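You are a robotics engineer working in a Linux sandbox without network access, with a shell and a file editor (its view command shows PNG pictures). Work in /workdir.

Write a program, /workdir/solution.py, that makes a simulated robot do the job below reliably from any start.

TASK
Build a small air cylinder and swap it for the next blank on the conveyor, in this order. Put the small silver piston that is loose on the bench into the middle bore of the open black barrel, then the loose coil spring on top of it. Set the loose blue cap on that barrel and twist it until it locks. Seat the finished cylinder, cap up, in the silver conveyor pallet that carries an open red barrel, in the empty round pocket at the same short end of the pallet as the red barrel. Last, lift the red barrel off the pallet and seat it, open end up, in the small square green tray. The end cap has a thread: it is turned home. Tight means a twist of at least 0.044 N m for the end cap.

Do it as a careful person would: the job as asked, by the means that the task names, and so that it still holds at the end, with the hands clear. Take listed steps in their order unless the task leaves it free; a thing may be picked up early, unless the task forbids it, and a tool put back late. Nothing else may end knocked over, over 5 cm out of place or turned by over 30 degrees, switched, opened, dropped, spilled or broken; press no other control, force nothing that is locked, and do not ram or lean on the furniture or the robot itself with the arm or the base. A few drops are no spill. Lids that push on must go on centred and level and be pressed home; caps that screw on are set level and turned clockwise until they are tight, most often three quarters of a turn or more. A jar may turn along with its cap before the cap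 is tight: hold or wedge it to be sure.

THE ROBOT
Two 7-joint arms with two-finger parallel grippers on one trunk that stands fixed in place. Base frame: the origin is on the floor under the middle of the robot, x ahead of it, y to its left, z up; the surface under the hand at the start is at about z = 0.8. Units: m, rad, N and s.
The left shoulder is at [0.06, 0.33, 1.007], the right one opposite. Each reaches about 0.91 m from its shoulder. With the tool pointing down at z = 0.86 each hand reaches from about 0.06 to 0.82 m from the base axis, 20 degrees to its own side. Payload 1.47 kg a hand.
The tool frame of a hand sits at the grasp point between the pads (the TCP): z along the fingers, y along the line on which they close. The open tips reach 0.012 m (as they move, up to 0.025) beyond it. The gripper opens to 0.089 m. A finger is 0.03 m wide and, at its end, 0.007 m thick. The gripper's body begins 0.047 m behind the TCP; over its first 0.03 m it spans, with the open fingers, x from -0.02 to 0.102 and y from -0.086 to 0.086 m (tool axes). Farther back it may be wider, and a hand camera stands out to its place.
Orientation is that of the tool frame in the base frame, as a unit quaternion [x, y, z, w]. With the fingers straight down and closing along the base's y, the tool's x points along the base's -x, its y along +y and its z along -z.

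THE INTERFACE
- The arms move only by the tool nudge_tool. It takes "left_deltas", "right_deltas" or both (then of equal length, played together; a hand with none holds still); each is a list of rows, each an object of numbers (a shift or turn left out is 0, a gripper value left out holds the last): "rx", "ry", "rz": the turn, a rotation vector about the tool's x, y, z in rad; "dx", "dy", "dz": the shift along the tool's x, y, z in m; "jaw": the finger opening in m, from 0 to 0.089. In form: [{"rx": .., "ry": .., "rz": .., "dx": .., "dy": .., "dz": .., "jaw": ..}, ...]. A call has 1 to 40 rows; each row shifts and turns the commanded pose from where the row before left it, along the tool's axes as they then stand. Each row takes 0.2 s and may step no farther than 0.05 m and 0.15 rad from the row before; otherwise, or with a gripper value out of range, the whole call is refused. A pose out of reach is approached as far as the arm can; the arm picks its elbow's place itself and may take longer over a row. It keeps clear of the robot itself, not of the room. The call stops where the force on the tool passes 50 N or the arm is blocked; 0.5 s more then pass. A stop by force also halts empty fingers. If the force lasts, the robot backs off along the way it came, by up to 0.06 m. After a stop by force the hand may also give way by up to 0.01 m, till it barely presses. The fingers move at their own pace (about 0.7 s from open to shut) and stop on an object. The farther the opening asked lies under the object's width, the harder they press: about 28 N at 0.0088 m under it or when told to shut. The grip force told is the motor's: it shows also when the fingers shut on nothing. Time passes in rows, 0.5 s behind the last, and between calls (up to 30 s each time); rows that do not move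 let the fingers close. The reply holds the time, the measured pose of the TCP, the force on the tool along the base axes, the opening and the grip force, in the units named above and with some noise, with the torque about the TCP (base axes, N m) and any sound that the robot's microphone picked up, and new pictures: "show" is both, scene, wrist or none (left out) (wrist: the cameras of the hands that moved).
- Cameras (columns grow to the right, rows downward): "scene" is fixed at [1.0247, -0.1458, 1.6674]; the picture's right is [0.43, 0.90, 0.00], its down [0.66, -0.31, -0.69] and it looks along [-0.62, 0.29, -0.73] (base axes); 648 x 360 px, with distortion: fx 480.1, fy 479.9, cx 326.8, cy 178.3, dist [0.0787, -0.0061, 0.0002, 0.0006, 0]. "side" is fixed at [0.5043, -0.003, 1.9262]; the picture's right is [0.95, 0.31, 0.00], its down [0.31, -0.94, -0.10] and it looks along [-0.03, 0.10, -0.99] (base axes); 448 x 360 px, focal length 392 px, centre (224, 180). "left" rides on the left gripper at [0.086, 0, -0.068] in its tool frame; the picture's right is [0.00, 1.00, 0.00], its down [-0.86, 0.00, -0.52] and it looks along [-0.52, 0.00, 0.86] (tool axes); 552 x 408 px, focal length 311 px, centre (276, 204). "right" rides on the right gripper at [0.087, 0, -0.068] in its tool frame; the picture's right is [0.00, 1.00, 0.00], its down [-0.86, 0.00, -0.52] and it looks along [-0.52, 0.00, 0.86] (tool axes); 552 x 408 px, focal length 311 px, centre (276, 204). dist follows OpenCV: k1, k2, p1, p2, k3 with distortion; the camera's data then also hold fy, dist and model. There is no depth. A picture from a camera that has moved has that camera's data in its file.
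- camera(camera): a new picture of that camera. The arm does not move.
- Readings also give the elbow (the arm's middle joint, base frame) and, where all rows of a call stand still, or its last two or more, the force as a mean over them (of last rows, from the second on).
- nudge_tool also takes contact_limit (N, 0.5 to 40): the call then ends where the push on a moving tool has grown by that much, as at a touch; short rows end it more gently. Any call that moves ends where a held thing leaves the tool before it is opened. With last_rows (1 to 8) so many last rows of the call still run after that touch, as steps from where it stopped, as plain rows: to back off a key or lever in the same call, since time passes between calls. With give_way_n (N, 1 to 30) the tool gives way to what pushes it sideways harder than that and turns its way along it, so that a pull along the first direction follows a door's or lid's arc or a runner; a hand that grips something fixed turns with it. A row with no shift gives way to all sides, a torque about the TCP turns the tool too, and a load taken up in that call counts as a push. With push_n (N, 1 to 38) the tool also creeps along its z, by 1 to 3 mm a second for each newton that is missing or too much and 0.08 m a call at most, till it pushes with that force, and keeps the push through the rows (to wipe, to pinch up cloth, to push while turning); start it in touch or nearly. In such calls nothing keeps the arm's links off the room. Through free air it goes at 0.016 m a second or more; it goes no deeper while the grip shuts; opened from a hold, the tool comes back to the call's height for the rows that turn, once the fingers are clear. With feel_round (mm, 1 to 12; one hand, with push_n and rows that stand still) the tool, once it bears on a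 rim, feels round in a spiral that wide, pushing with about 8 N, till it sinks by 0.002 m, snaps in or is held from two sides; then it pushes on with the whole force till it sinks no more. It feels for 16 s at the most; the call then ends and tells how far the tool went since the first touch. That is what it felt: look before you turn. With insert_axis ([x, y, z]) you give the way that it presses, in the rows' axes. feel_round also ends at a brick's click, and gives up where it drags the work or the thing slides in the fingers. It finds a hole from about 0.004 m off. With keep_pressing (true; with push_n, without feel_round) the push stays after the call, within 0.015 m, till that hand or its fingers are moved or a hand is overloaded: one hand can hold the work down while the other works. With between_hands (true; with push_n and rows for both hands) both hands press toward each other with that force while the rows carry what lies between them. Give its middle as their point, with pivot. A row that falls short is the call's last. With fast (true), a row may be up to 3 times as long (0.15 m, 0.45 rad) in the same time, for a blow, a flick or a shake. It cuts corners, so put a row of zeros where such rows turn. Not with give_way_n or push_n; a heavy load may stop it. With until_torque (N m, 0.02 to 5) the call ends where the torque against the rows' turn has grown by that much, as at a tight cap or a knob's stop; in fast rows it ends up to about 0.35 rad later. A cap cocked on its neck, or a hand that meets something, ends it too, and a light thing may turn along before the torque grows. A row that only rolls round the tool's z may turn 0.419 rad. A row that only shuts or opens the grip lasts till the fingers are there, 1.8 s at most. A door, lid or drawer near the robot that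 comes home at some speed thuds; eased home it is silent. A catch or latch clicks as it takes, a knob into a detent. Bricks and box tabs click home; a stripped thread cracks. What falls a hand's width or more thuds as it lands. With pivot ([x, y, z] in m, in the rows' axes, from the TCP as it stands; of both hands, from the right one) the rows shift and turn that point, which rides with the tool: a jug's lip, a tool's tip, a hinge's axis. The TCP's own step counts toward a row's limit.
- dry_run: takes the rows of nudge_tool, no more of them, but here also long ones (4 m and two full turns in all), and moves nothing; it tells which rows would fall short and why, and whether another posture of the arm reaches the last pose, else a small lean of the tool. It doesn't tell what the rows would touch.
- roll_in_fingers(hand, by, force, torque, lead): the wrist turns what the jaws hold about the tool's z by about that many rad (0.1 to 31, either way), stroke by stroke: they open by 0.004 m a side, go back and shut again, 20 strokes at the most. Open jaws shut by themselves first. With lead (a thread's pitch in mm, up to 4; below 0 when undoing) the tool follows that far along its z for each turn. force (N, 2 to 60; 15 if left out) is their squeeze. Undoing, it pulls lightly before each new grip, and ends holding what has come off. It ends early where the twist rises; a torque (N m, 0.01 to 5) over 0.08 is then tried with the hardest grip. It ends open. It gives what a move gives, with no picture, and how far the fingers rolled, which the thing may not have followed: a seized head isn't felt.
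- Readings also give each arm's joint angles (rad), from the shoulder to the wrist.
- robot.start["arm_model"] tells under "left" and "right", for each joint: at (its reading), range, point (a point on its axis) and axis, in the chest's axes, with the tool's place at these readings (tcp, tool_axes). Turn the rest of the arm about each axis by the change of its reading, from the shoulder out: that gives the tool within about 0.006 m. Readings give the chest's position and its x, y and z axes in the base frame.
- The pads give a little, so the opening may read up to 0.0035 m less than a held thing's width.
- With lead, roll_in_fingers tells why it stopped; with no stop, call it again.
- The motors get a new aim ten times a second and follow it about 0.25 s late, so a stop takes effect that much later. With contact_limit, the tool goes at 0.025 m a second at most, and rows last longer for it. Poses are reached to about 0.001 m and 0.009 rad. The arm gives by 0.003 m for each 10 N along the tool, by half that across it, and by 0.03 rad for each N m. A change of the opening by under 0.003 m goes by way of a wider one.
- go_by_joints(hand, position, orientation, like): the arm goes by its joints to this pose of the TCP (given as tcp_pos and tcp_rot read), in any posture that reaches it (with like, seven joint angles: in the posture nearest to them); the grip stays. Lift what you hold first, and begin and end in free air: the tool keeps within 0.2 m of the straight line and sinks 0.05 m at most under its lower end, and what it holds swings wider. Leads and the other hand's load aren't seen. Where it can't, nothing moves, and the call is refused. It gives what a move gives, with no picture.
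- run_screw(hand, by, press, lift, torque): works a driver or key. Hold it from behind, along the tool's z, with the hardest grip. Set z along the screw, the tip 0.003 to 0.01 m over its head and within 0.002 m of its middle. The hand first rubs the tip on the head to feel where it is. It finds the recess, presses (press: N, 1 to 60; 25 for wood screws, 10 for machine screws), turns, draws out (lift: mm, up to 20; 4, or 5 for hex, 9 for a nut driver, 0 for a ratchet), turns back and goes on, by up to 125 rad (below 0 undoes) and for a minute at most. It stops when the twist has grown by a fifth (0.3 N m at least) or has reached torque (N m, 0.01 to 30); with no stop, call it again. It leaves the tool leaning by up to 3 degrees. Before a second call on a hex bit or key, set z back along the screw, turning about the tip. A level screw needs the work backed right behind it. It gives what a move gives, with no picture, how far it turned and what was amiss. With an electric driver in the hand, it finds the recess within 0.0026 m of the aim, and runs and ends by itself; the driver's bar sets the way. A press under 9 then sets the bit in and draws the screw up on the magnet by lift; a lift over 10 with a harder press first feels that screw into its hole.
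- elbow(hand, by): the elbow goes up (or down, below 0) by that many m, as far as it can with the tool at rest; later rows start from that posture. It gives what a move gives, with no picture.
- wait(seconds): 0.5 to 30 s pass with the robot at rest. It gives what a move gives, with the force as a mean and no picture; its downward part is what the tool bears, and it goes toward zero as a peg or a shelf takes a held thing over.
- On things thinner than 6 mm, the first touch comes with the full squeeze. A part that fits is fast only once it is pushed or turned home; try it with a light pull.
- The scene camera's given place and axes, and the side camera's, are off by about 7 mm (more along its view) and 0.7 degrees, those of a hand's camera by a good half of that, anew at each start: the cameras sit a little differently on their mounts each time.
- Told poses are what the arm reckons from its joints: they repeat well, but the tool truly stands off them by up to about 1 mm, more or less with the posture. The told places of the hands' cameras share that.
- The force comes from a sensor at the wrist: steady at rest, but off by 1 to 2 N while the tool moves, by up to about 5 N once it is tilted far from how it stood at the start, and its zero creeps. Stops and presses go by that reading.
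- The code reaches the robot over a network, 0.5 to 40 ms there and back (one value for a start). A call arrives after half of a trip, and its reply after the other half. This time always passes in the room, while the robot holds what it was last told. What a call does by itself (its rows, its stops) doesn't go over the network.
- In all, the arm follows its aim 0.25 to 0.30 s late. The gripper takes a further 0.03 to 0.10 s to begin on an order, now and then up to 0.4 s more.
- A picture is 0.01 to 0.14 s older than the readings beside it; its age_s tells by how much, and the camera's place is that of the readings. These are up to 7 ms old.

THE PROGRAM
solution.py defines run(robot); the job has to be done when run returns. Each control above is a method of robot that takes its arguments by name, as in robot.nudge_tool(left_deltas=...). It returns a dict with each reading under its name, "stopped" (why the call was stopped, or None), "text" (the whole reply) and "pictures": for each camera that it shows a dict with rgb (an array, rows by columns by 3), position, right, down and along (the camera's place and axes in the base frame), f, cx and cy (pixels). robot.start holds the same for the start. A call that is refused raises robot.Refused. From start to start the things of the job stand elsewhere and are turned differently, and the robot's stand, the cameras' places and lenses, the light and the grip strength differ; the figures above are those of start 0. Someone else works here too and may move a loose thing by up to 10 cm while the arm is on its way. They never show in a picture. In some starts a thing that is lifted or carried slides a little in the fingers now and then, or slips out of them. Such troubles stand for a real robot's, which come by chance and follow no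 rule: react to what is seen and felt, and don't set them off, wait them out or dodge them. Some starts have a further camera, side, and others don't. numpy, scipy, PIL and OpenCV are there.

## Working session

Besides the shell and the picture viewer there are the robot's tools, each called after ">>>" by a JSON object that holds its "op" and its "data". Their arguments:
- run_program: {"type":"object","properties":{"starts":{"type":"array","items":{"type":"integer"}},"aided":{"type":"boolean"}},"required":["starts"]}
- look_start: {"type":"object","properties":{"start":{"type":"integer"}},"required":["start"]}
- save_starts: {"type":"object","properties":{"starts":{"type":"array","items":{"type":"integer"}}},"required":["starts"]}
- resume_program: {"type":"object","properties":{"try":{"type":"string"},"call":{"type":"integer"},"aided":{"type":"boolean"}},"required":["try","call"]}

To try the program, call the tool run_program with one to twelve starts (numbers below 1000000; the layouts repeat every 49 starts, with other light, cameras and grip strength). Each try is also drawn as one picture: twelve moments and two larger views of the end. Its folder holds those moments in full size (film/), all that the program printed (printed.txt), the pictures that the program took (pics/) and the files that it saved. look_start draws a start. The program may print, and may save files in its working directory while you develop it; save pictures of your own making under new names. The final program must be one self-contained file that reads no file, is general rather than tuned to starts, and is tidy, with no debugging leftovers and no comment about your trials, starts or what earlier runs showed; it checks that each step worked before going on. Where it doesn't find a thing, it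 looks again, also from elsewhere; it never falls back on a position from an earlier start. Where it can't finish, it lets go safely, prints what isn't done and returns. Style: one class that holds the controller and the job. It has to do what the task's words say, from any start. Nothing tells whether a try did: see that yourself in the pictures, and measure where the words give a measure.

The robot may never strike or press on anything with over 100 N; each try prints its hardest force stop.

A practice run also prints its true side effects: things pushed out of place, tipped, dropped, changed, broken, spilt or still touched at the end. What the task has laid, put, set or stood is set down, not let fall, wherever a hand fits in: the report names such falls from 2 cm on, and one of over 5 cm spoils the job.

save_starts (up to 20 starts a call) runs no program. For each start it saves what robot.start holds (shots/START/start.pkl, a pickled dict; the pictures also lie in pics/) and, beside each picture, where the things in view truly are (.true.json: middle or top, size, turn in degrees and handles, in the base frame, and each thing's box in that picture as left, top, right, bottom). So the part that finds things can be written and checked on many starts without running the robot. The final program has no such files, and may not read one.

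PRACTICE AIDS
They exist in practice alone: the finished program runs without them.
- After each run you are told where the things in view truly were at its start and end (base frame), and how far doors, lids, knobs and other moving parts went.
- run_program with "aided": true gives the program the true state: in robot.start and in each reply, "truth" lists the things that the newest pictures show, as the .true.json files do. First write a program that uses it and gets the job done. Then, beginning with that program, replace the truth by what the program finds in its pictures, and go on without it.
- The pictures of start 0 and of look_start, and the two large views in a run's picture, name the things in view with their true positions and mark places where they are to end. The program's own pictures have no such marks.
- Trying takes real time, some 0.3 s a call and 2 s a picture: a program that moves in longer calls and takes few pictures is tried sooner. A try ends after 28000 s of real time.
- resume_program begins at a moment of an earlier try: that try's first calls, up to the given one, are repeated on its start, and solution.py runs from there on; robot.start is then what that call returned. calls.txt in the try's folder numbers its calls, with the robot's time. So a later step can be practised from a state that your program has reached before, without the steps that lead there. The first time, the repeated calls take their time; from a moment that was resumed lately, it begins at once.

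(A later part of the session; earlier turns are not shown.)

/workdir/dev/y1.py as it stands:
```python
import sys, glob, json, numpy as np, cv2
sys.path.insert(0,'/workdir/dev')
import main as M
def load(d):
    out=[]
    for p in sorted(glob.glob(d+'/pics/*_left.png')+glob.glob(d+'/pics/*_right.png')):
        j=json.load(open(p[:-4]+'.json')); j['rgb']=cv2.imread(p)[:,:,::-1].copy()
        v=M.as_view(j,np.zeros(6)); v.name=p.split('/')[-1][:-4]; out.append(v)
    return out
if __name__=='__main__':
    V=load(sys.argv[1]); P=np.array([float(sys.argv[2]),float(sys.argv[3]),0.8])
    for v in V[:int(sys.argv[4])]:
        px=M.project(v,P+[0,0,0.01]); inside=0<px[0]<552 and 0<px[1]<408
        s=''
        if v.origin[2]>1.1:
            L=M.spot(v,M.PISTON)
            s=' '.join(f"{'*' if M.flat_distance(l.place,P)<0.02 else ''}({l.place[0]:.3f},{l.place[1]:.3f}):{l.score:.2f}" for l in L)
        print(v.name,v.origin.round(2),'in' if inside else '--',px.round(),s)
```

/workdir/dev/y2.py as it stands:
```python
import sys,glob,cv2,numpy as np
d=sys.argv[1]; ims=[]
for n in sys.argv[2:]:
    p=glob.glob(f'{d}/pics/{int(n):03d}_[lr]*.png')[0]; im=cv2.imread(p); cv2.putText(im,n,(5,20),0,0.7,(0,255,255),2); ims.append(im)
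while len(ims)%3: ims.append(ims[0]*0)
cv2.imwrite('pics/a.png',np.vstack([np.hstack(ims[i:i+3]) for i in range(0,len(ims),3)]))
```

>>> {"op": "run_program", "data": {"starts": [135,136,137,138,139,140,141,142,143,144,145,146], "aided": false}}

```text
start 135: the program ran to its end; ended at 490 s after 309 calls; force stops 0; side effects: none; picture: runs/050_start135/film.png
truly, at the start (base frame, m): small piston middle [0.318, -0.296, 0.811], turned 123.0 degrees; barrel black top [0.365, 0.062, 0.802], turned -164.0 degrees; coil spring middle [0.416, 0.068, 0.808], turned -27.0 degrees; narrow-bore barrel middle [0.365, 0.062, 0.812], turned -127.0 degrees; pallet 07 front left pocket top [0.761, 0.324, 0.965], turned -90.0 degrees; wide-bore barrel middle [0.761, 0.258, 0.977], turned -80.0 degrees; green sample tray top [0.584, -0.177, 0.804], turned -54.0 degrees; end cap middle [0.388, -0.15, 0.804], turned -90.0 degrees; relay module middle [0.558, -0.075, 0.821], turned -78.0 degrees; green sample tray middle [0.584, -0.177, 0.805], turned -54.0 degrees
truly, at the end (base frame, m): small piston middle [0.762, 0.325, 0.978], turned -147.0 degrees; barrel black top [0.761, 0.325, 0.967], turned -132.0 degrees; narrow-bore barrel middle [0.761, 0.325, 0.977], turned -95.0 degrees; pallet 07 front left pocket top [0.761, 0.324, 0.965], turned -90.0 degrees; wide-bore barrel middle [0.585, -0.177, 0.816], turned -118.0 degrees; green sample tray top [0.584, -0.177, 0.804], turned -54.0 degrees; spring feed button middle [0.605, -0.539, 0.854], slid to -0.0 (shut 0.0, open 0.003)
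truly, parts that move: spring feed button slides from 0 (shut) to 3 (open) mm: -0 at the start, -0 to -0 on the way, -0 at the end; breaker box door turns from 0 (shut) to 100 (open) degrees: 0 at the start, 0 to 0 on the way, 0 at the end; circuit breaker turns from 0 (shut) to 50 (open) degrees: 50 at the start, 50 to 50 on the way, 50 at the end; left data plug front screw turns from 0 (shut) to 720 (open) degrees: 0 at the start, 0 to 0 on the way, 0 at the end; belt start button slides from 0 (shut) to 3 (open) mm: -0 at the start, -0 to -0 on the way, -0 at the end; belt stop button slides from 0 (shut) to 3 (open) mm: -0 at the start, -0 to -0 on the way, -0 at the end; cap feed button slides from 0 (shut) to 3 (open) mm: -0 at the start, -0 to -0 on the way, -0 at the end; main switch turns from 0 (shut) to 90 (open) degrees: 90 at the start, 90 to 90 on the way, 90 at the end
Trouble: that is the spring, not the piston.
The job is done.

start 136: the program ran to its end; ended at 635 s after 427 calls; force stops 0; side effects: none; picture: runs/050_start136/film.png
truly, at the start (base frame, m): small piston middle [0.334, -0.308, 0.811], turned -39.0 degrees; barrel black top [0.478, -0.125, 0.802], turned 117.0 degrees; coil spring middle [0.471, -0.346, 0.808], turned -145.0 degrees; narrow-bore barrel middle [0.478, -0.125, 0.812], turned 154.0 degrees; pallet 07 front left pocket top [0.711, 0.224, 0.965], turned -90.0 degrees; wide-bore barrel middle [0.711, 0.158, 0.977], turned -80.0 degrees; green sample tray top [0.549, 0.003, 0.804], turned 143.0 degrees; end cap middle [0.43, -0.212, 0.804], turned -90.0 degrees; relay module middle [0.6, -0.137, 0.821], turned -78.0 degrees
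truly, at the end (base frame, m): small piston middle [0.711, 0.224, 0.978], turned 38.0 degrees; barrel black top [0.711, 0.225, 0.967], turned 150.0 degrees; narrow-bore barrel middle [0.711, 0.225, 0.977], turned -173.0 degrees; pallet 07 front left pocket top [0.711, 0.224, 0.965], turned -90.0 degrees; wide-bore barrel middle [0.549, 0.004, 0.817], turned -99.0 degrees; green sample tray top [0.549, 0.003, 0.804], turned 143.0 degrees; belt stop button middle [0.555, -0.543, 0.854], slid to -0.0 (shut 0.0, open 0.003); cap feed button middle [0.555, -0.591, 0.854], slid to -0.0 (shut 0.0, open 0.003); belt start button middle [0.555, -0.495, 0.854], slid to -0.0 (shut 0.0, open 0.003); spring feed button middle [0.555, -0.639, 0.854], slid to -0.0 (shut 0.0, open 0.003)
truly, parts that move: left data plug front screw turns from 0 (shut) to 720 (open) degrees: 0 at the start, 0 to 0 on the way, 0 at the end; left data plug back screw turns from 0 (shut) to 720 (open) degrees: 0 at the start, 0 to 0 on the way, 0 at the end; belt start button slides from 0 (shut) to 3 (open) mm: -0 at the start, -0 to -0 on the way, -0 at the end; main switch turns from 0 (shut) to 90 (open) degrees: 90 at the start, 90 to 90 on the way, 90 at the end; belt stop button slides from 0 (shut) to 3 (open) mm: -0 at the start, -0 to -0 on the way, -0 at the end; right data plug front screw turns from 0 (shut) to 720 (open) degrees: 0 at the start, 0 to 0 on the way, 0 at the end; cap feed button slides from 0 (shut) to 3 (open) mm: -0 at the start, -0 to -0 on the way, -0 at the end; right data plug back screw turns from 0 (shut) to 720 (open) degrees: 0 at the start, 0 to 0 on the way, 0 at the end
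Trouble: that is the spring, not the piston.
Trouble: the fingers missed the piston.
Trouble: the piston is not where it was seen.
Trouble: the spring slipped out of the fingers.
The job is done.

start 137: the program ran to its end; ended at 488 s after 306 calls; force stops 0; side effects: none; picture: runs/050_start137/film.png
truly, at the start (base frame, m): small piston middle [0.502, -0.216, 0.811], turned -31.0 degrees; barrel black top [0.523, -0.045, 0.802], turned 73.0 degrees; coil spring middle [0.371, -0.27, 0.808], turned -128.0 degrees; narrow-bore barrel middle [0.523, -0.045, 0.812], turned 110.0 degrees; pallet 07 front left pocket top [0.761, 0.274, 0.965], turned -90.0 degrees; wide-bore barrel middle [0.761, 0.208, 0.977], turned -80.0 degrees; green sample tray top [0.592, -0.165, 0.804], turned -118.0 degrees
truly, at the end (base frame, m): small piston middle [0.762, 0.274, 0.978], turned 13.0 degrees; barrel black top [0.761, 0.275, 0.967], turned 112.0 degrees; coil spring middle [0.762, 0.275, 0.98], turned -64.0 degrees; narrow-bore barrel middle [0.761, 0.275, 0.977], turned 149.0 degrees; pallet 07 front left pocket top [0.761, 0.274, 0.965], turned -90.0 degrees; wide-bore barrel middle [0.593, -0.165, 0.816], turned -113.0 degrees; green sample tray top [0.592, -0.165, 0.804], turned -118.0 degrees; cap feed button middle [0.605, -0.541, 0.854], slid to -0.0 (shut 0.0, open 0.003); spring feed button middle [0.605, -0.589, 0.854], slid to -0.0 (shut 0.0, open 0.003)
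truly, parts that move: right data plug front screw turns from 0 (shut) to 720 (open) degrees: 0 at the start, 0 to 0 on the way, 0 at the end; belt start button slides from 0 (shut) to 3 (open) mm: -0 at the start, -0 to -0 on the way, -0 at the end; main switch turns from 0 (shut) to 90 (open) degrees: 90 at the start, 90 to 90 on the way, 90 at the end; right data plug back screw turns from 0 (shut) to 720 (open) degrees: 0 at the start, 0 to 0 on the way, 0 at the end; breaker box door turns from 0 (shut) to 100 (open) degrees: 0 at the start, 0 to 0 on the way, 0 at the end; belt stop button slides from 0 (shut) to 3 (open) mm: -0 at the start, -0 to -0 on the way, -0 at the end; cap feed button slides from 0 (shut) to 3 (open) mm: -0 at the start, -0 to -0 on the way, -0 at the end; belt direction switch turns from 0 (shut) to 90 (open) degrees: 0 at the start, 0 to 0 on the way, 0 at the end
Trouble: the black barrel is not where it was seen.
The job is done.

start 138: the program ran to its end; ended at 1241 s after 751 calls; force stops 0; side effects: none; picture: runs/050_start138/film.png
truly, at the start (base frame, m): small piston middle [0.403, -0.068, 0.811], turned -155.0 degrees; barrel black top [0.497, -0.026, 0.802], turned -59.0 degrees; coil spring middle [0.347, -0.241, 0.808], turned 112.0 degrees; narrow-bore barrel middle [0.497, -0.026, 0.812], turned -22.0 degrees; pallet 07 front left pocket top [0.711, 0.274, 0.965], turned -90.0 degrees; wide-bore barrel middle [0.711, 0.208, 0.977], turned -80.0 degrees; green sample tray top [0.528, 0.056, 0.804], turned 55.0 degrees; green sample tray middle [0.528, 0.056, 0.805], turned 55.0 degrees
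truly, at the end (base frame, m): small piston middle [0.48, -0.058, 0.806], turned -125.0 degrees; barrel black top [0.498, -0.025, 0.802], turned -59.0 degrees; coil spring middle [0.347, -0.241, 0.808], turned 112.0 degrees; narrow-bore barrel middle [0.498, -0.025, 0.812], turned -22.0 degrees; pallet 07 front left pocket top [0.711, 0.274, 0.965], turned -90.0 degrees; wide-bore barrel middle [0.711, 0.208, 0.977], turned -80.0 degrees; green sample tray top [0.528, 0.056, 0.804], turned 55.0 degrees; belt start button middle [0.555, -0.445, 0.854], slid to -0.0 (shut 0.0, open 0.003)
truly, parts that move: left data plug front screw turns from 0 (shut) to 720 (open) degrees: 0 at the start, 0 to 0 on the way, 0 at the end; breaker box door turns from 0 (shut) to 100 (open) degrees: 0 at the start, 0 to 0 on the way, 0 at the end; right data plug front screw turns from 0 (shut) to 720 (open) degrees: 0 at the start, 0 to 0 on the way, 0 at the end; belt start button slides from 0 (shut) to 3 (open) mm: -0 at the start, -0 to -0 on the way, -0 at the end; belt stop button slides from 0 (shut) to 3 (open) mm: -0 at the start, -0 to -0 on the way, -0 at the end; main switch turns from 0 (shut) to 90 (open) degrees: 90 at the start, 90 to 90 on the way, 90 at the end; cap feed button slides from 0 (shut) to 3 (open) mm: -0 at the start, -0 to -0 on the way, -0 at the end; left data plug back screw turns from 0 (shut) to 720 (open) degrees: 0 at the start, 0 to 0 on the way, 0 at the end
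Trouble: the piston slipped out of the fingers.
Trouble: that is the spring, not the piston.
Trouble: the piston is nowhere to be seen.
Trouble: the fingers met something on the way to the piston.
Trouble: the fingers met something on the way to the piston.
Trouble: the piston is not where it was seen.
Trouble: the fingers met something on the way to the piston.
Trouble: that is the spring, not the piston.
Trouble: that is the spring, not the piston.
Trouble: the piston is not where it was seen.
Trouble: the piston is not where it was seen.
Trouble: the piston is not where it was seen.
Trouble: the piston is not where it was seen.
Trouble: the fingers met something on the way to the piston.
Not done: putting the piston into the barrel; putting the spring on the piston; setting the cap on the barrel; tightening the cap; seating the cylinder in the pallet; seating the red barrel in the tray.

start 139: the program ran to its end; ended at 846 s after 552 calls; force stops 0; side effects: none; picture: runs/050_start139/film.png
truly, at the start (base frame, m): small piston middle [0.441, -0.241, 0.811], turned -117.0 degrees; barrel black top [0.332, -0.01, 0.802], turned -90.0 degrees; coil spring middle [0.507, -0.289, 0.808], turned 130.0 degrees; narrow-bore barrel middle [0.332, -0.01, 0.812], turned -53.0 degrees; pallet 07 front left pocket top [0.711, 0.324, 0.965], turned -90.0 degrees; wide-bore barrel middle [0.711, 0.258, 0.977], turned -80.0 degrees; green sample tray top [0.515, -0.191, 0.804], turned -35.0 degrees; end cap middle [0.356, -0.15, 0.804], turned -90.0 degrees; relay module middle [0.526, -0.075, 0.821], turned -78.0 degrees
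truly, at the end (base frame, m): small piston middle [0.71, 0.325, 0.978], turned -168.0 degrees; barrel black top [0.71, 0.324, 0.967], turned -47.0 degrees; coil spring middle [0.71, 0.325, 0.98], turned -145.0 degrees; narrow-bore barrel middle [0.71, 0.324, 0.977], turned -10.0 degrees; pallet 07 front left pocket top [0.711, 0.324, 0.965], turned -90.0 degrees; wide-bore barrel middle [0.515, -0.191, 0.816], turned -123.0 degrees; green sample tray top [0.515, -0.191, 0.804], turned -35.0 degrees; belt start button middle [0.555, -0.395, 0.854], slid to -0.0 (shut 0.0, open 0.003)
truly, parts that move: spring feed button slides from 0 (shut) to 3 (open) mm: -0 at the start, -0 to -0 on the way, -0 at the end; cap feed button slides from 0 (shut) to 3 (open) mm: -0 at the start, -0 to -0 on the way, -0 at the end; belt stop button slides from 0 (shut) to 3 (open) mm: -0 at the start, -0 to -0 on the way, -0 at the end; emergency stop button slides from 0 (shut) to 7 (open) mm: 0 at the start, 0 to 0 on the way, 0 at the end; belt start button slides from 0 (shut) to 3 (open) mm: -0 at the start, -0 to -0 on the way, -0 at the end; breaker box door turns from 0 (shut) to 100 (open) degrees: 0 at the start, 0 to 0 on the way, 0 at the end; main switch turns from 0 (shut) to 90 (open) degrees: 90 at the start, 90 to 90 on the way, 90 at the end; belt direction switch turns from 0 (shut) to 90 (open) degrees: 0 at the start, 0 to 0 on the way, 0 at the end
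Trouble: the piston is not where it was seen.
Trouble: the piston slipped out of the fingers.
Trouble: the cylinder did not go into the pocket.
The job is done.

start 140: the program ran to its end; ended at 456 s after 307 calls; force stops 0; side effects: none; picture: runs/050_start140/film.png
truly, at the start (base frame, m): small piston middle [0.287, -0.196, 0.811], turned -87.0 degrees; barrel black top [0.32, 0.008, 0.802], turned 80.0 degrees; coil spring middle [0.441, 0.038, 0.808], turned -81.0 degrees; narrow-bore barrel middle [0.32, 0.008, 0.812], turned 117.0 degrees; pallet 07 front left pocket top [0.711, 0.324, 0.965], turned -90.0 degrees; wide-bore barrel middle [0.711, 0.258, 0.977], turned -80.0 degrees; green sample tray top [0.517, 0.1, 0.804], turned 82.0 degrees; end cap middle [0.43, -0.089, 0.804], turned -90.0 degrees
truly, at the end (base frame, m): barrel black top [0.711, 0.324, 0.967], turned 122.0 degrees; narrow-bore barrel middle [0.711, 0.324, 0.977], turned 159.0 degrees; pallet 07 front left pocket top [0.711, 0.324, 0.965], turned -90.0 degrees; wide-bore barrel middle [0.517, 0.098, 0.816], turned -101.0 degrees; green sample tray top [0.517, 0.1, 0.804], turned 82.0 degrees; belt stop button middle [0.555, -0.443, 0.854], slid to -0.0 (shut 0.0, open 0.003); emergency stop button middle [0.615, -0.633, 0.877], slid to 0.0 (shut 0.0, open 0.007); belt start button middle [0.555, -0.395, 0.854], slid to -0.0 (shut 0.0, open 0.003)
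truly, parts that move: breaker box door turns from 0 (shut) to 100 (open) degrees: 0 at the start, 0 to 0 on the way, 0 at the end; circuit breaker turns from 0 (shut) to 50 (open) degrees: 50 at the start, 50 to 50 on the way, 50 at the end; left data plug front screw turns from 0 (shut) to 720 (open) degrees: 0 at the start, 0 to 0 on the way, 0 at the end; belt start button slides from 0 (shut) to 3 (open) mm: -0 at the start, -0 to -0 on the way, -0 at the end; right data plug front screw turns from 0 (shut) to 720 (open) degrees: 0 at the start, 0 to 0 on the way, 0 at the end; belt stop button slides from 0 (shut) to 3 (open) mm: -0 at the start, -0 to -0 on the way, -0 at the end; main switch turns from 0 (shut) to 90 (open) degrees: 90 at the start, 90 to 90 on the way, 90 at the end; cap feed button slides from 0 (shut) to 3 (open) mm: -0 at the start, -0 to -0 on the way, -0 at the end
Trouble: that is the spring, not the piston.
The job is done.

start 141: the program ran to its end; ended at 438 s after 281 calls; force stops 0; side effects: none; picture: runs/050_start141/film.png
truly, at the start (base frame, m): small piston middle [0.453, -0.223, 0.811], turned -136.0 degrees; barrel black top [0.381, -0.099, 0.802], turned 179.0 degrees; coil spring middle [0.345, -0.299, 0.808], turned 59.0 degrees; narrow-bore barrel middle [0.381, -0.099, 0.812], turned -144.0 degrees; pallet 07 front left pocket top [0.711, 0.274, 0.965], turned -90.0 degrees; wide-bore barrel middle [0.711, 0.208, 0.977], turned -80.0 degrees; green sample tray top [0.533, 0.046, 0.804], turned 59.0 degrees; end cap middle [0.43, -0.161, 0.804], turned -90.0 degrees
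truly, at the end (base frame, m): small piston middle [0.712, 0.275, 0.978], turned -63.0 degrees; barrel black top [0.712, 0.275, 0.967], turned -140.0 degrees; narrow-bore barrel middle [0.712, 0.275, 0.977], turned -103.0 degrees; pallet 07 front left pocket top [0.711, 0.275, 0.965], turned -90.0 degrees; wide-bore barrel middle [0.534, 0.047, 0.816], turned -100.0 degrees; green sample tray top [0.533, 0.046, 0.804], turned 59.0 degrees; belt start button middle [0.555, -0.445, 0.854], slid to -0.0 (shut 0.0, open 0.003)
truly, parts that move: breaker box door turns from 0 (shut) to 100 (open) degrees: 0 at the start, 0 to 0 on the way, 0 at the end; belt start button slides from 0 (shut) to 3 (open) mm: -0 at the start, -0 to -0 on the way, -0 at the end; right data plug front screw turns from 0 (shut) to 720 (open) degrees: 0 at the start, 0 to 0 on the way, 0 at the end; main switch turns from 0 (shut) to 90 (open) degrees: 90 at the start, 90 to 90 on the way, 90 at the end; belt stop button slides from 0 (shut) to 3 (open) mm: -0 at the start, -0 to -0 on the way, -0 at the end; right data plug back screw turns from 0 (shut) to 720 (open) degrees: 0 at the start, 0 to 0 on the way, 0 at the end; cap feed button slides from 0 (shut) to 3 (open) mm: -0 at the start, -0 to -0 on the way, -0 at the end; belt direction switch turns from 0 (shut) to 90 (open) degrees: 0 at the start, 0 to 0 on the way, 0 at the end
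The job is done.

start 142: the program ran to its end; ended at 440 s after 292 calls; force stops 0; side effects: none; picture: runs/050_start142/film.png
truly, at the start (base frame, m): small piston middle [0.464, -0.138, 0.811], turned -28.0 degrees; barrel black top [0.368, -0.04, 0.802], turned -5.0 degrees; coil spring middle [0.402, -0.196, 0.808], turned -138.0 degrees; narrow-bore barrel middle [0.368, -0.04, 0.812], turned 32.0 degrees; pallet 07 front left pocket top [0.761, 0.224, 0.965], turned -90.0 degrees; wide-bore barrel middle [0.761, 0.158, 0.977], turned -80.0 degrees; green sample tray top [0.57, -0.012, 0.804], turned -29.0 degrees; end cap middle [0.397, -0.25, 0.804], turned -90.0 degrees
truly, at the end (base frame, m): small piston middle [0.761, 0.224, 0.978], turned 30.0 degrees; barrel black top [0.761, 0.225, 0.967], turned 32.0 degrees; narrow-bore barrel middle [0.761, 0.225, 0.977], turned 69.0 degrees; pallet 07 front left pocket top [0.761, 0.224, 0.965], turned -90.0 degrees; wide-bore barrel middle [0.569, -0.013, 0.816], turned -100.0 degrees; green sample tray top [0.57, -0.012, 0.804], turned -29.0 degrees
truly, parts that move: breaker box door turns from 0 (shut) to 100 (open) degrees: 0 at the start, 0 to 0 on the way, 0 at the end; circuit breaker turns from 0 (shut) to 50 (open) degrees: 50 at the start, 50 to 50 on the way, 50 at the end; left data plug front screw turns from 0 (shut) to 720 (open) degrees: 0 at the start, 0 to 0 on the way, 0 at the end; right data plug front screw turns from 0 (shut) to 720 (open) degrees: 0 at the start, 0 to 0 on the way, 0 at the end; belt start button slides from 0 (shut) to 3 (open) mm: -0 at the start, -0 to -0 on the way, -0 at the end; main switch turns from 0 (shut) to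 90 (open) degrees: 90 at the start, 90 to 90 on the way, 90 at the end; left data plug back screw turns from 0 (shut) to 720 (open) degrees: 0 at the start, 0 to 0 on the way, 0 at the end; left clamp knob turns from 0 (shut) to 180 (open) degrees: 0 at the start, 0 to 0 on the way, 0 at the end
The job is done.

start 143: the program ran to its end; ended at 474 s after 309 calls; force stops 0; side effects: none; picture: runs/050_start143/film.png
truly, at the start (base frame, m): small piston middle [0.504, 0.135, 0.811], turned -95.0 degrees; barrel black top [0.317, 0.248, 0.802], turned 85.0 degrees; coil spring middle [0.482, -0.008, 0.808], turned -86.0 degrees; narrow-bore barrel middle [0.317, 0.248, 0.812], turned 122.0 degrees; pallet 07 front left pocket top [0.344, 0.662, 0.965], turned -45.0 degrees; wide-bore barrel middle [0.391, 0.615, 0.977], turned -35.0 degrees; green sample tray top [0.559, 0.193, 0.804], turned 134.0 degrees; end cap middle [0.395, 0.042, 0.804], turned -45.0 degrees; left data plug front screw middle [0.515, 0.461, 0.864], turned to 0.0 degrees (shut 0.0, open 720.0); relay module middle [0.462, 0.215, 0.821], turned -33.0 degrees; workpiece pallet middle [0.407, 0.677, 0.951], turned -45.0 degrees; left data plug middle [0.532, 0.478, 0.856], turned -45.0 degrees
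truly, at the end (base frame, m): small piston middle [0.344, 0.663, 0.978], turned -20.0 degrees; barrel black top [0.344, 0.662, 0.967], turned 156.0 degrees; narrow-bore barrel middle [0.344, 0.662, 0.977], turned -167.0 degrees; pallet 07 front left pocket top [0.344, 0.662, 0.965], turned -45.0 degrees; wide-bore barrel middle [0.558, 0.193, 0.816], turned -91.0 degrees; green sample tray top [0.559, 0.193, 0.804], turned 134.0 degrees; end cap middle [0.344, 0.662, 0.99], turned 69.0 degrees; workpiece pallet middle [0.407, 0.677, 0.951], turned -45.0 degrees; workpiece pallet middle [0.533, 0.805, 0.951], turned -45.0 degrees; left data plug middle [0.532, 0.478, 0.856], turned -45.0 degrees
truly, parts that move: left data plug front screw turns from 0 (shut) to 720 (open) degrees: 0 at the start, 0 to 0 on the way, 0 at the end; breaker box door turns from 0 (shut) to 100 (open) degrees: 0 at the start, 0 to 0 on the way, 0 at the end; belt start button slides from 0 (shut) to 3 (open) mm: -0 at the start, -0 to -0 on the way, -0 at the end; right data plug front screw turns from 0 (shut) to 720 (open) degrees: 0 at the start, 0 to 0 on the way, 0 at the end; belt stop button slides from 0 (shut) to 3 (open) mm: -0 at the start, -0 to -0 on the way, -0 at the end; main switch turns from 0 (shut) to 90 (open) degrees: 90 at the start, 90 to 90 on the way, 90 at the end; cap feed button slides from 0 (shut) to 3 (open) mm: -0 at the start, -0 to -0 on the way, -0 at the end; left data plug back screw turns from 0 (shut) to 720 (open) degrees: 0 at the start, 0 to 0 on the way, 0 at the end
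Trouble: the black barrel is not where it was seen.
The job is done.

start 144: the program ran to its end; ended at 515 s after 342 calls; force stops 0; side effects: none; picture: runs/050_start144/film.png
truly, at the start (base frame, m): small piston middle [0.314, -0.251, 0.811], turned 70.0 degrees; barrel black top [0.325, -0.027, 0.802], turned -136.0 degrees; coil spring middle [0.431, -0.035, 0.808], turned -143.0 degrees; narrow-bore barrel middle [0.325, -0.027, 0.812], turned -99.0 degrees; pallet 07 front left pocket top [0.711, 0.274, 0.965], turned -90.0 degrees; wide-bore barrel middle [0.711, 0.208, 0.977], turned -80.0 degrees; green sample tray top [0.513, -0.003, 0.804], turned 48.0 degrees; end cap middle [0.43, -0.142, 0.804], turned -90.0 degrees; green sample tray middle [0.513, -0.003, 0.805], turned 48.0 degrees; relay module middle [0.6, -0.067, 0.821], turned -78.0 degrees
truly, at the end (base frame, m): small piston middle [0.712, 0.275, 0.978], turned 145.0 degrees; barrel black top [0.711, 0.275, 0.967], turned -93.0 degrees; coil spring middle [0.712, 0.275, 0.98], turned -88.0 degrees; narrow-bore barrel middle [0.711, 0.275, 0.977], turned -56.0 degrees; pallet 07 front left pocket top [0.711, 0.274, 0.965], turned -90.0 degrees; wide-bore barrel middle [0.514, -0.003, 0.816], turned -105.0 degrees; green sample tray top [0.513, -0.003, 0.804], turned 48.0 degrees
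truly, parts that move: cap feed button slides from 0 (shut) to 3 (open) mm: -0 at the start, -0 to -0 on the way, -0 at the end; belt stop button slides from 0 (shut) to 3 (open) mm: -0 at the start, -0 to -0 on the way, -0 at the end; belt start button slides from 0 (shut) to 3 (open) mm: -0 at the start, -0 to -0 on the way, -0 at the end; circuit breaker turns from 0 (shut) to 50 (open) degrees: 50 at the start, 50 to 50 on the way, 50 at the end; breaker box door turns from 0 (shut) to 100 (open) degrees: 0 at the start, 0 to 0 on the way, 0 at the end; left data plug front screw turns from 0 (shut) to 720 (open) degrees: 0 at the start, 0 to 0 on the way, 0 at the end; left data plug back screw turns from 0 (shut) to 720 (open) degrees: 0 at the start, 0 to 0 on the way, 0 at the end; right data plug front screw turns from 0 (shut) to 720 (open) degrees: 0 at the start, 0 to 0 on the way, 0 at the end
Trouble: that is the spring, not the piston.
The job is done.

start 145: the program ran to its end; ended at 515 s after 333 calls; force stops 0; side effects: none; picture: runs/050_start145/film.png
truly, at the start (base frame, m): small piston middle [0.414, -0.318, 0.811], turned -138.0 degrees; barrel black top [0.364, -0.116, 0.802], turned 136.0 degrees; coil spring middle [0.39, -0.206, 0.808], turned 116.0 degrees; narrow-bore barrel middle [0.364, -0.116, 0.812], turned 173.0 degrees; pallet 07 front left pocket top [0.711, 0.274, 0.965], turned -90.0 degrees; wide-bore barrel middle [0.711, 0.208, 0.977], turned -80.0 degrees; green sample tray top [0.552, 0.037, 0.804], turned -82.0 degrees; relay module middle [0.469, -0.125, 0.821], turned -78.0 degrees; end cap middle [0.299, -0.2, 0.804], turned -90.0 degrees
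truly, at the end (base frame, m): small piston middle [0.712, 0.274, 0.978], turned -91.0 degrees; barrel black top [0.711, 0.274, 0.967], turned 155.0 degrees; narrow-bore barrel middle [0.711, 0.274, 0.977], turned -168.0 degrees; pallet 07 front left pocket top [0.711, 0.274, 0.965], turned -90.0 degrees; wide-bore barrel middle [0.552, 0.037, 0.816], turned -100.0 degrees; green sample tray top [0.552, 0.037, 0.804], turned -82.0 degrees; cap feed button middle [0.555, -0.541, 0.854], slid to -0.0 (shut 0.0, open 0.003); spring feed button middle [0.555, -0.589, 0.854], slid to -0.0 (shut 0.0, open 0.003); belt stop button middle [0.555, -0.493, 0.854], slid to -0.0 (shut 0.0, open 0.003); belt start button middle [0.555, -0.445, 0.854], slid to -0.0 (shut 0.0, open 0.003)
truly, parts that move: breaker box door turns from 0 (shut) to 100 (open) degrees: 0 at the start, 0 to 0 on the way, 0 at the end; left data plug front screw turns from 0 (shut) to 720 (open) degrees: 0 at the start, 0 to 0 on the way, 0 at the end; belt start button slides from 0 (shut) to 3 (open) mm: -0 at the start, -0 to -0 on the way, -0 at the end; belt stop button slides from 0 (shut) to 3 (open) mm: -0 at the start, -0 to -0 on the way, -0 at the end; right data plug front screw turns from 0 (shut) to 720 (open) degrees: 0 at the start, 0 to 0 on the way, 0 at the end; main switch turns from 0 (shut) to 90 (open) degrees: 90 at the start, 90 to 90 on the way, 90 at the end; cap feed button slides from 0 (shut) to 3 (open) mm: -0 at the start, -0 to -0 on the way, -0 at the end; right data plug back screw turns from 0 (shut) to 720 (open) degrees: 0 at the start, 0 to 0 on the way, 0 at the end
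Trouble: the piston is not where it was seen.
The job is done.

start 146: the program ran to its end; ended at 473 s after 307 calls; force stops 0; side effects: none; picture: runs/050_start146/film.png
truly, at the start (base frame, m): small piston middle [0.272, -0.002, 0.811], turned -28.0 degrees; barrel black top [0.333, 0.023, 0.802], turned -1.0 degrees; coil spring middle [0.447, 0.066, 0.808], turned -173.0 degrees; narrow-bore barrel middle [0.333, 0.023, 0.812], turned 36.0 degrees; pallet 07 front left pocket top [0.711, 0.324, 0.965], turned -90.0 degrees; wide-bore barrel middle [0.711, 0.258, 0.977], turned -80.0 degrees; green sample tray top [0.545, 0.088, 0.804], turned 30.0 degrees
truly, at the end (base frame, m): barrel black top [0.711, 0.325, 0.967], turned 41.0 degrees; narrow-bore barrel middle [0.711, 0.325, 0.977], turned 78.0 degrees; pallet 07 front left pocket top [0.711, 0.324, 0.965], turned -90.0 degrees; wide-bore barrel middle [0.546, 0.089, 0.816], turned -100.0 degrees; green sample tray top [0.545, 0.088, 0.804], turned 30.0 degrees; spring feed button middle [0.555, -0.539, 0.854], slid to -0.0 (shut 0.0, open 0.003); cap feed button middle [0.555, -0.491, 0.854], slid to -0.0 (shut 0.0, open 0.003); belt stop button middle [0.555, -0.443, 0.854], slid to -0.0 (shut 0.0, open 0.003); emergency stop button middle [0.615, -0.633, 0.877], slid to 0.0 (shut 0.0, open 0.007)
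truly, parts that move: breaker box door turns from 0 (shut) to 100 (open) degrees: 0 at the start, 0 to 0 on the way, 0 at the end; circuit breaker turns from 0 (shut) to 50 (open) degrees: 50 at the start, 50 to 50 on the way, 50 at the end; left data plug front screw turns from 0 (shut) to 720 (open) degrees: 0 at the start, 0 to 0 on the way, 0 at the end; left data plug back screw turns from 0 (shut) to 720 (open) degrees: 0 at the start, 0 to 0 on the way, 0 at the end; belt start button slides from 0 (shut) to 3 (open) mm: -0 at the start, -0 to -0 on the way, -0 at the end; right data plug front screw turns from 0 (shut) to 720 (open) degrees: 0 at the start, 0 to 0 on the way, 0 at the end; main switch turns from 0 (shut) to 90 (open) degrees: 90 at the start, 90 to 90 on the way, 90 at the end; belt stop button slides from 0 (shut) to 3 (open) mm: -0 at the start, -0 to -0 on the way, -0 at the end
The job is done.
```

```bash
cd /workdir; python dev/y1.py runs/050_start138 0.48 -0.058 400 > /tmp/o.txt; wc -l /tmp/o.txt; awk 'NR>15' /tmp/o.txt | awk '{ if ($0 ~ /\*/ || $0 ~ /0\.9[0-9] *\]/) print }' | sed -E 's/ \([0-9.,-]+\):[0-9.]+//g' | cut -c1-90 | head -70; sed -n 17,24p /tmp/o.txt | cut -c1-170
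```

```text
264 /tmp/o.txt
058_right [ 0.38 -0.05  0.95] in [373. 216.] 
070_right [ 0.47 -0.01  0.95] in [197. 124.] 
076_right [ 0.47 -0.01  0.95] in [199. 125.] 
080_right [0.37 0.03 1.14] in [244. 160.] *(0.478,-0.055):0.21
088_right [ 0.47 -0.    0.95] in [196. 124.] 
093_right [ 0.34 -0.08  1.11] in [374. 132.] *(0.476,-0.058):0.25
098_right [ 0.3  -0.12  1.11] in [510.  30.] *(0.480,-0.065):0.16
107_right [ 0.42 -0.2   0.95] -- [-214. -848.] 
109_right [ 0.31 -0.16  0.95] -- [879. -99.] 
112_right [ 0.33 -0.21  0.95] -- [1089. -380.] 
116_right [0.37 0.03 1.14] in [244. 160.] *(0.483,-0.065):0.22
122_right [0.28 0.13 1.14] in [163. 223.] *(0.482,-0.059):0.41
125_right [0.22 0.11 1.14] in [165. 253.] *(0.474,-0.052):0.26
134_right [ 0.3  -0.06  1.14] in [364. 163.] *(0.475,-0.057):0.17
142_right [0.1  0.23 1.14] in [ 16. 268.] *(0.471,-0.049):0.18
147_right [0.21 0.03 1.14] in [252. 256.] *(0.484,-0.057):0.22
149_right [ 0.31 -0.07  1.14] in [363. 157.] *(0.476,-0.058):0.20
171_left [0.18 0.09 1.14] in [ 73. 212.] *(0.466,-0.048):0.27
178_left [0.27 0.03 1.14] in [127. 167.] *(0.470,-0.050):0.25
184_right [ 0.27 -0.18  1.14] in [541.  45.] *(0.480,-0.061):0.18
190_left [0.23 0.04 1.14] in [126. 204.] *(0.468,-0.049):0.27
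200_left [ 0.68 -0.02  1.14] in [454. 109.] *(0.472,-0.062):0.16
211_left [0.28 0.08 1.14] in [ 57. 114.] *(0.476,-0.057):0.34
218_left [0.32 0.07 1.14] in [77. 81.] *(0.475,-0.056):0.34
222_left [0.35 0.02 1.14] in [142. 101.] *(0.470,-0.051):0.25
224_left [ 0.61 -0.12  1.14] in [353. 137.] *(0.471,-0.056):0.18
234_right [0.16 0.22 1.14] in [ 44. 255.] *(0.473,-0.051):0.22
252_right [ 0.67 -0.22  1.14] in [41. 93.] *(0.474,-0.058):0.23
286_left [0.23 0.09 1.14] in [ 58. 171.] *(0.468,-0.050):0.30
305_left [ 0.36 -0.08  1.14] in [255. 139.] *(0.471,-0.051):0.28
307_left [ 0.51 -0.19  1.14] in [270. 155.] *(0.469,-0.063):0.20
313_left [ 0.41 -0.04  0.96] in [220. 158.] 
315_left [ 0.48 -0.07  0.97] in [293.  31.] 
317_left [ 0.56 -0.09  0.96] in [343. 181.] 
335_left [ 0.47 -0.04  0.95] in [227.  34.] 
339_left [ 0.35 -0.12  1.11] in [276. 174.] *(0.469,-0.052):0.26
343_left [ 0.53 -0.18  1.11] in [263. 161.] *(0.470,-0.063):0.24
347_left [ 0.49 -0.15  0.95] in [252. 212.] 
349_left [ 0.39 -0.1   0.95] in [276. 229.] 
351_left [ 0.43 -0.08  0.95] in [275. 142.] 
358_left [ 0.33 -0.1   1.14] in [277. 171.] *(0.475,-0.049):0.18
360_left [ 0.51 -0.19  1.14] in [269. 157.] *(0.474,-0.058):0.24
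363_left [ 0.38 -0.14  1.11] in [272. 162.] *(0.470,-0.054):0.28
367_left [ 0.57 -0.15  1.11] in [276. 158.] *(0.473,-0.063):0.17
371_left [ 0.52 -0.13  0.95] in [274. 203.] 
374_left [ 0.41 -0.11  0.95] in [268. 209.] 
376_left [ 0.45 -0.08  0.95] in [267. 115.] 
383_left [ 0.34 -0.1   1.14] in [272. 163.] *(0.470,-0.052):0.25
390_left [ 0.68 -0.02  1.14] in [451. 110.] *(0.472,-0.062):0.15
392_left [ 0.52 -0.19  1.14] in [275. 159.] *(0.469,-0.064):0.15
398_left [0.36 0.03 1.14] in [134.  79.] *(0.470,-0.052):0.26
400_left [ 0.42 -0.06  1.14] in [255.  79.] *(0.470,-0.051):0.30
402_left [0.23 0.05 1.14] in [118. 196.] *(0.468,-0.049):0.27
405_left [ 0.68 -0.02  1.14] in [451. 111.] *(0.473,-0.063):0.16
412_left [0.17 0.06 1.14] in [123. 247.] *(0.466,-0.048):0.25
429_left [0.26 0.1  1.14] in [ 38. 122.] *(0.475,-0.056):0.34
435_left [0.32 0.03 1.14] in [131. 122.] *(0.470,-0.051):0.29
440_right [ 0.27 -0.18  1.14] in [541.  45.] *(0.479,-0.065):0.24
443_right [0.23 0.11 1.14] in [166. 250.] *(0.475,-0.053):0.26
446_right [0.28 0.12 1.14] in [160. 223.] *(0.482,-0.059):0.43
458_left [0.35 0.08 1.14] in [72. 34.] *(0.475,-0.057):0.17
466_left [ 0.47 -0.05  0.95] in [230.  32.] 
485_left [0.35 0.03 1.14] in [138.  94.] *(0.477,-0.061):0.23
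493_left [ 0.42 -0.06  1.14] in [254.  78.] *(0.477,-0.051):0.21
495_left [ 0.45 -0.12  1.14] in [285.  91.] *(0.471,-0.054):0.29
500_left [ 0.37 -0.12  1.11] in [275. 162.] *(0.470,-0.052):0.24
504_left [ 0.54 -0.17  1.11] in [276. 161.] *(0.470,-0.064):0.20
508_left [ 0.51 -0.14  0.95] in [276. 207.] 
510_left [ 0.4  -0.1   0.95] in [273. 208.] 
512_left [ 0.45 -0.07  0.95] in [273. 116.] 
070_right [ 0.47 -0.01  0.95] in [197. 124.] 
076_right [ 0.47 -0.01  0.95] in [199. 125.] 
080_right [0.37 0.03 1.14] in [244. 160.] (0.350,-0.244):0.25 *(0.478,-0.055):0.21
082_right [0.54 0.08 1.14] in [283. 163.] (0.349,-0.244):0.31 (0.641,-0.409):0.16
085_right [ 0.25 -0.14  1.14] in [476. 140.] (0.349,-0.245):0.27 (0.586,-0.479):0.21 (0.260,-0.644):0.17
088_right [ 0.47 -0.    0.95] in [196. 124.] 
093_right [ 0.34 -0.08  1.11] in [374. 132.] (0.351,-0.241):0.26 *(0.476,-0.058):0.25
098_right [ 0.3  -0.12  1.11] in [510.  30.] (0.348,-0.249):0.26 (0.583,-0.487):0.18 *(0.480,-0.065):0.16
```

```bash
cd /workdir; python dev/y2.py runs/050_start138 76 80 82 347 351 374; python - <<'EOF'
import cv2
im=cv2.imread('pics/a.png'); cv2.imwrite('pics/a.png',cv2.resize(im,None,fx=0.9,fy=0.9,interpolation=cv2.INTER_AREA))
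EOF
```

```text
(no output)
```

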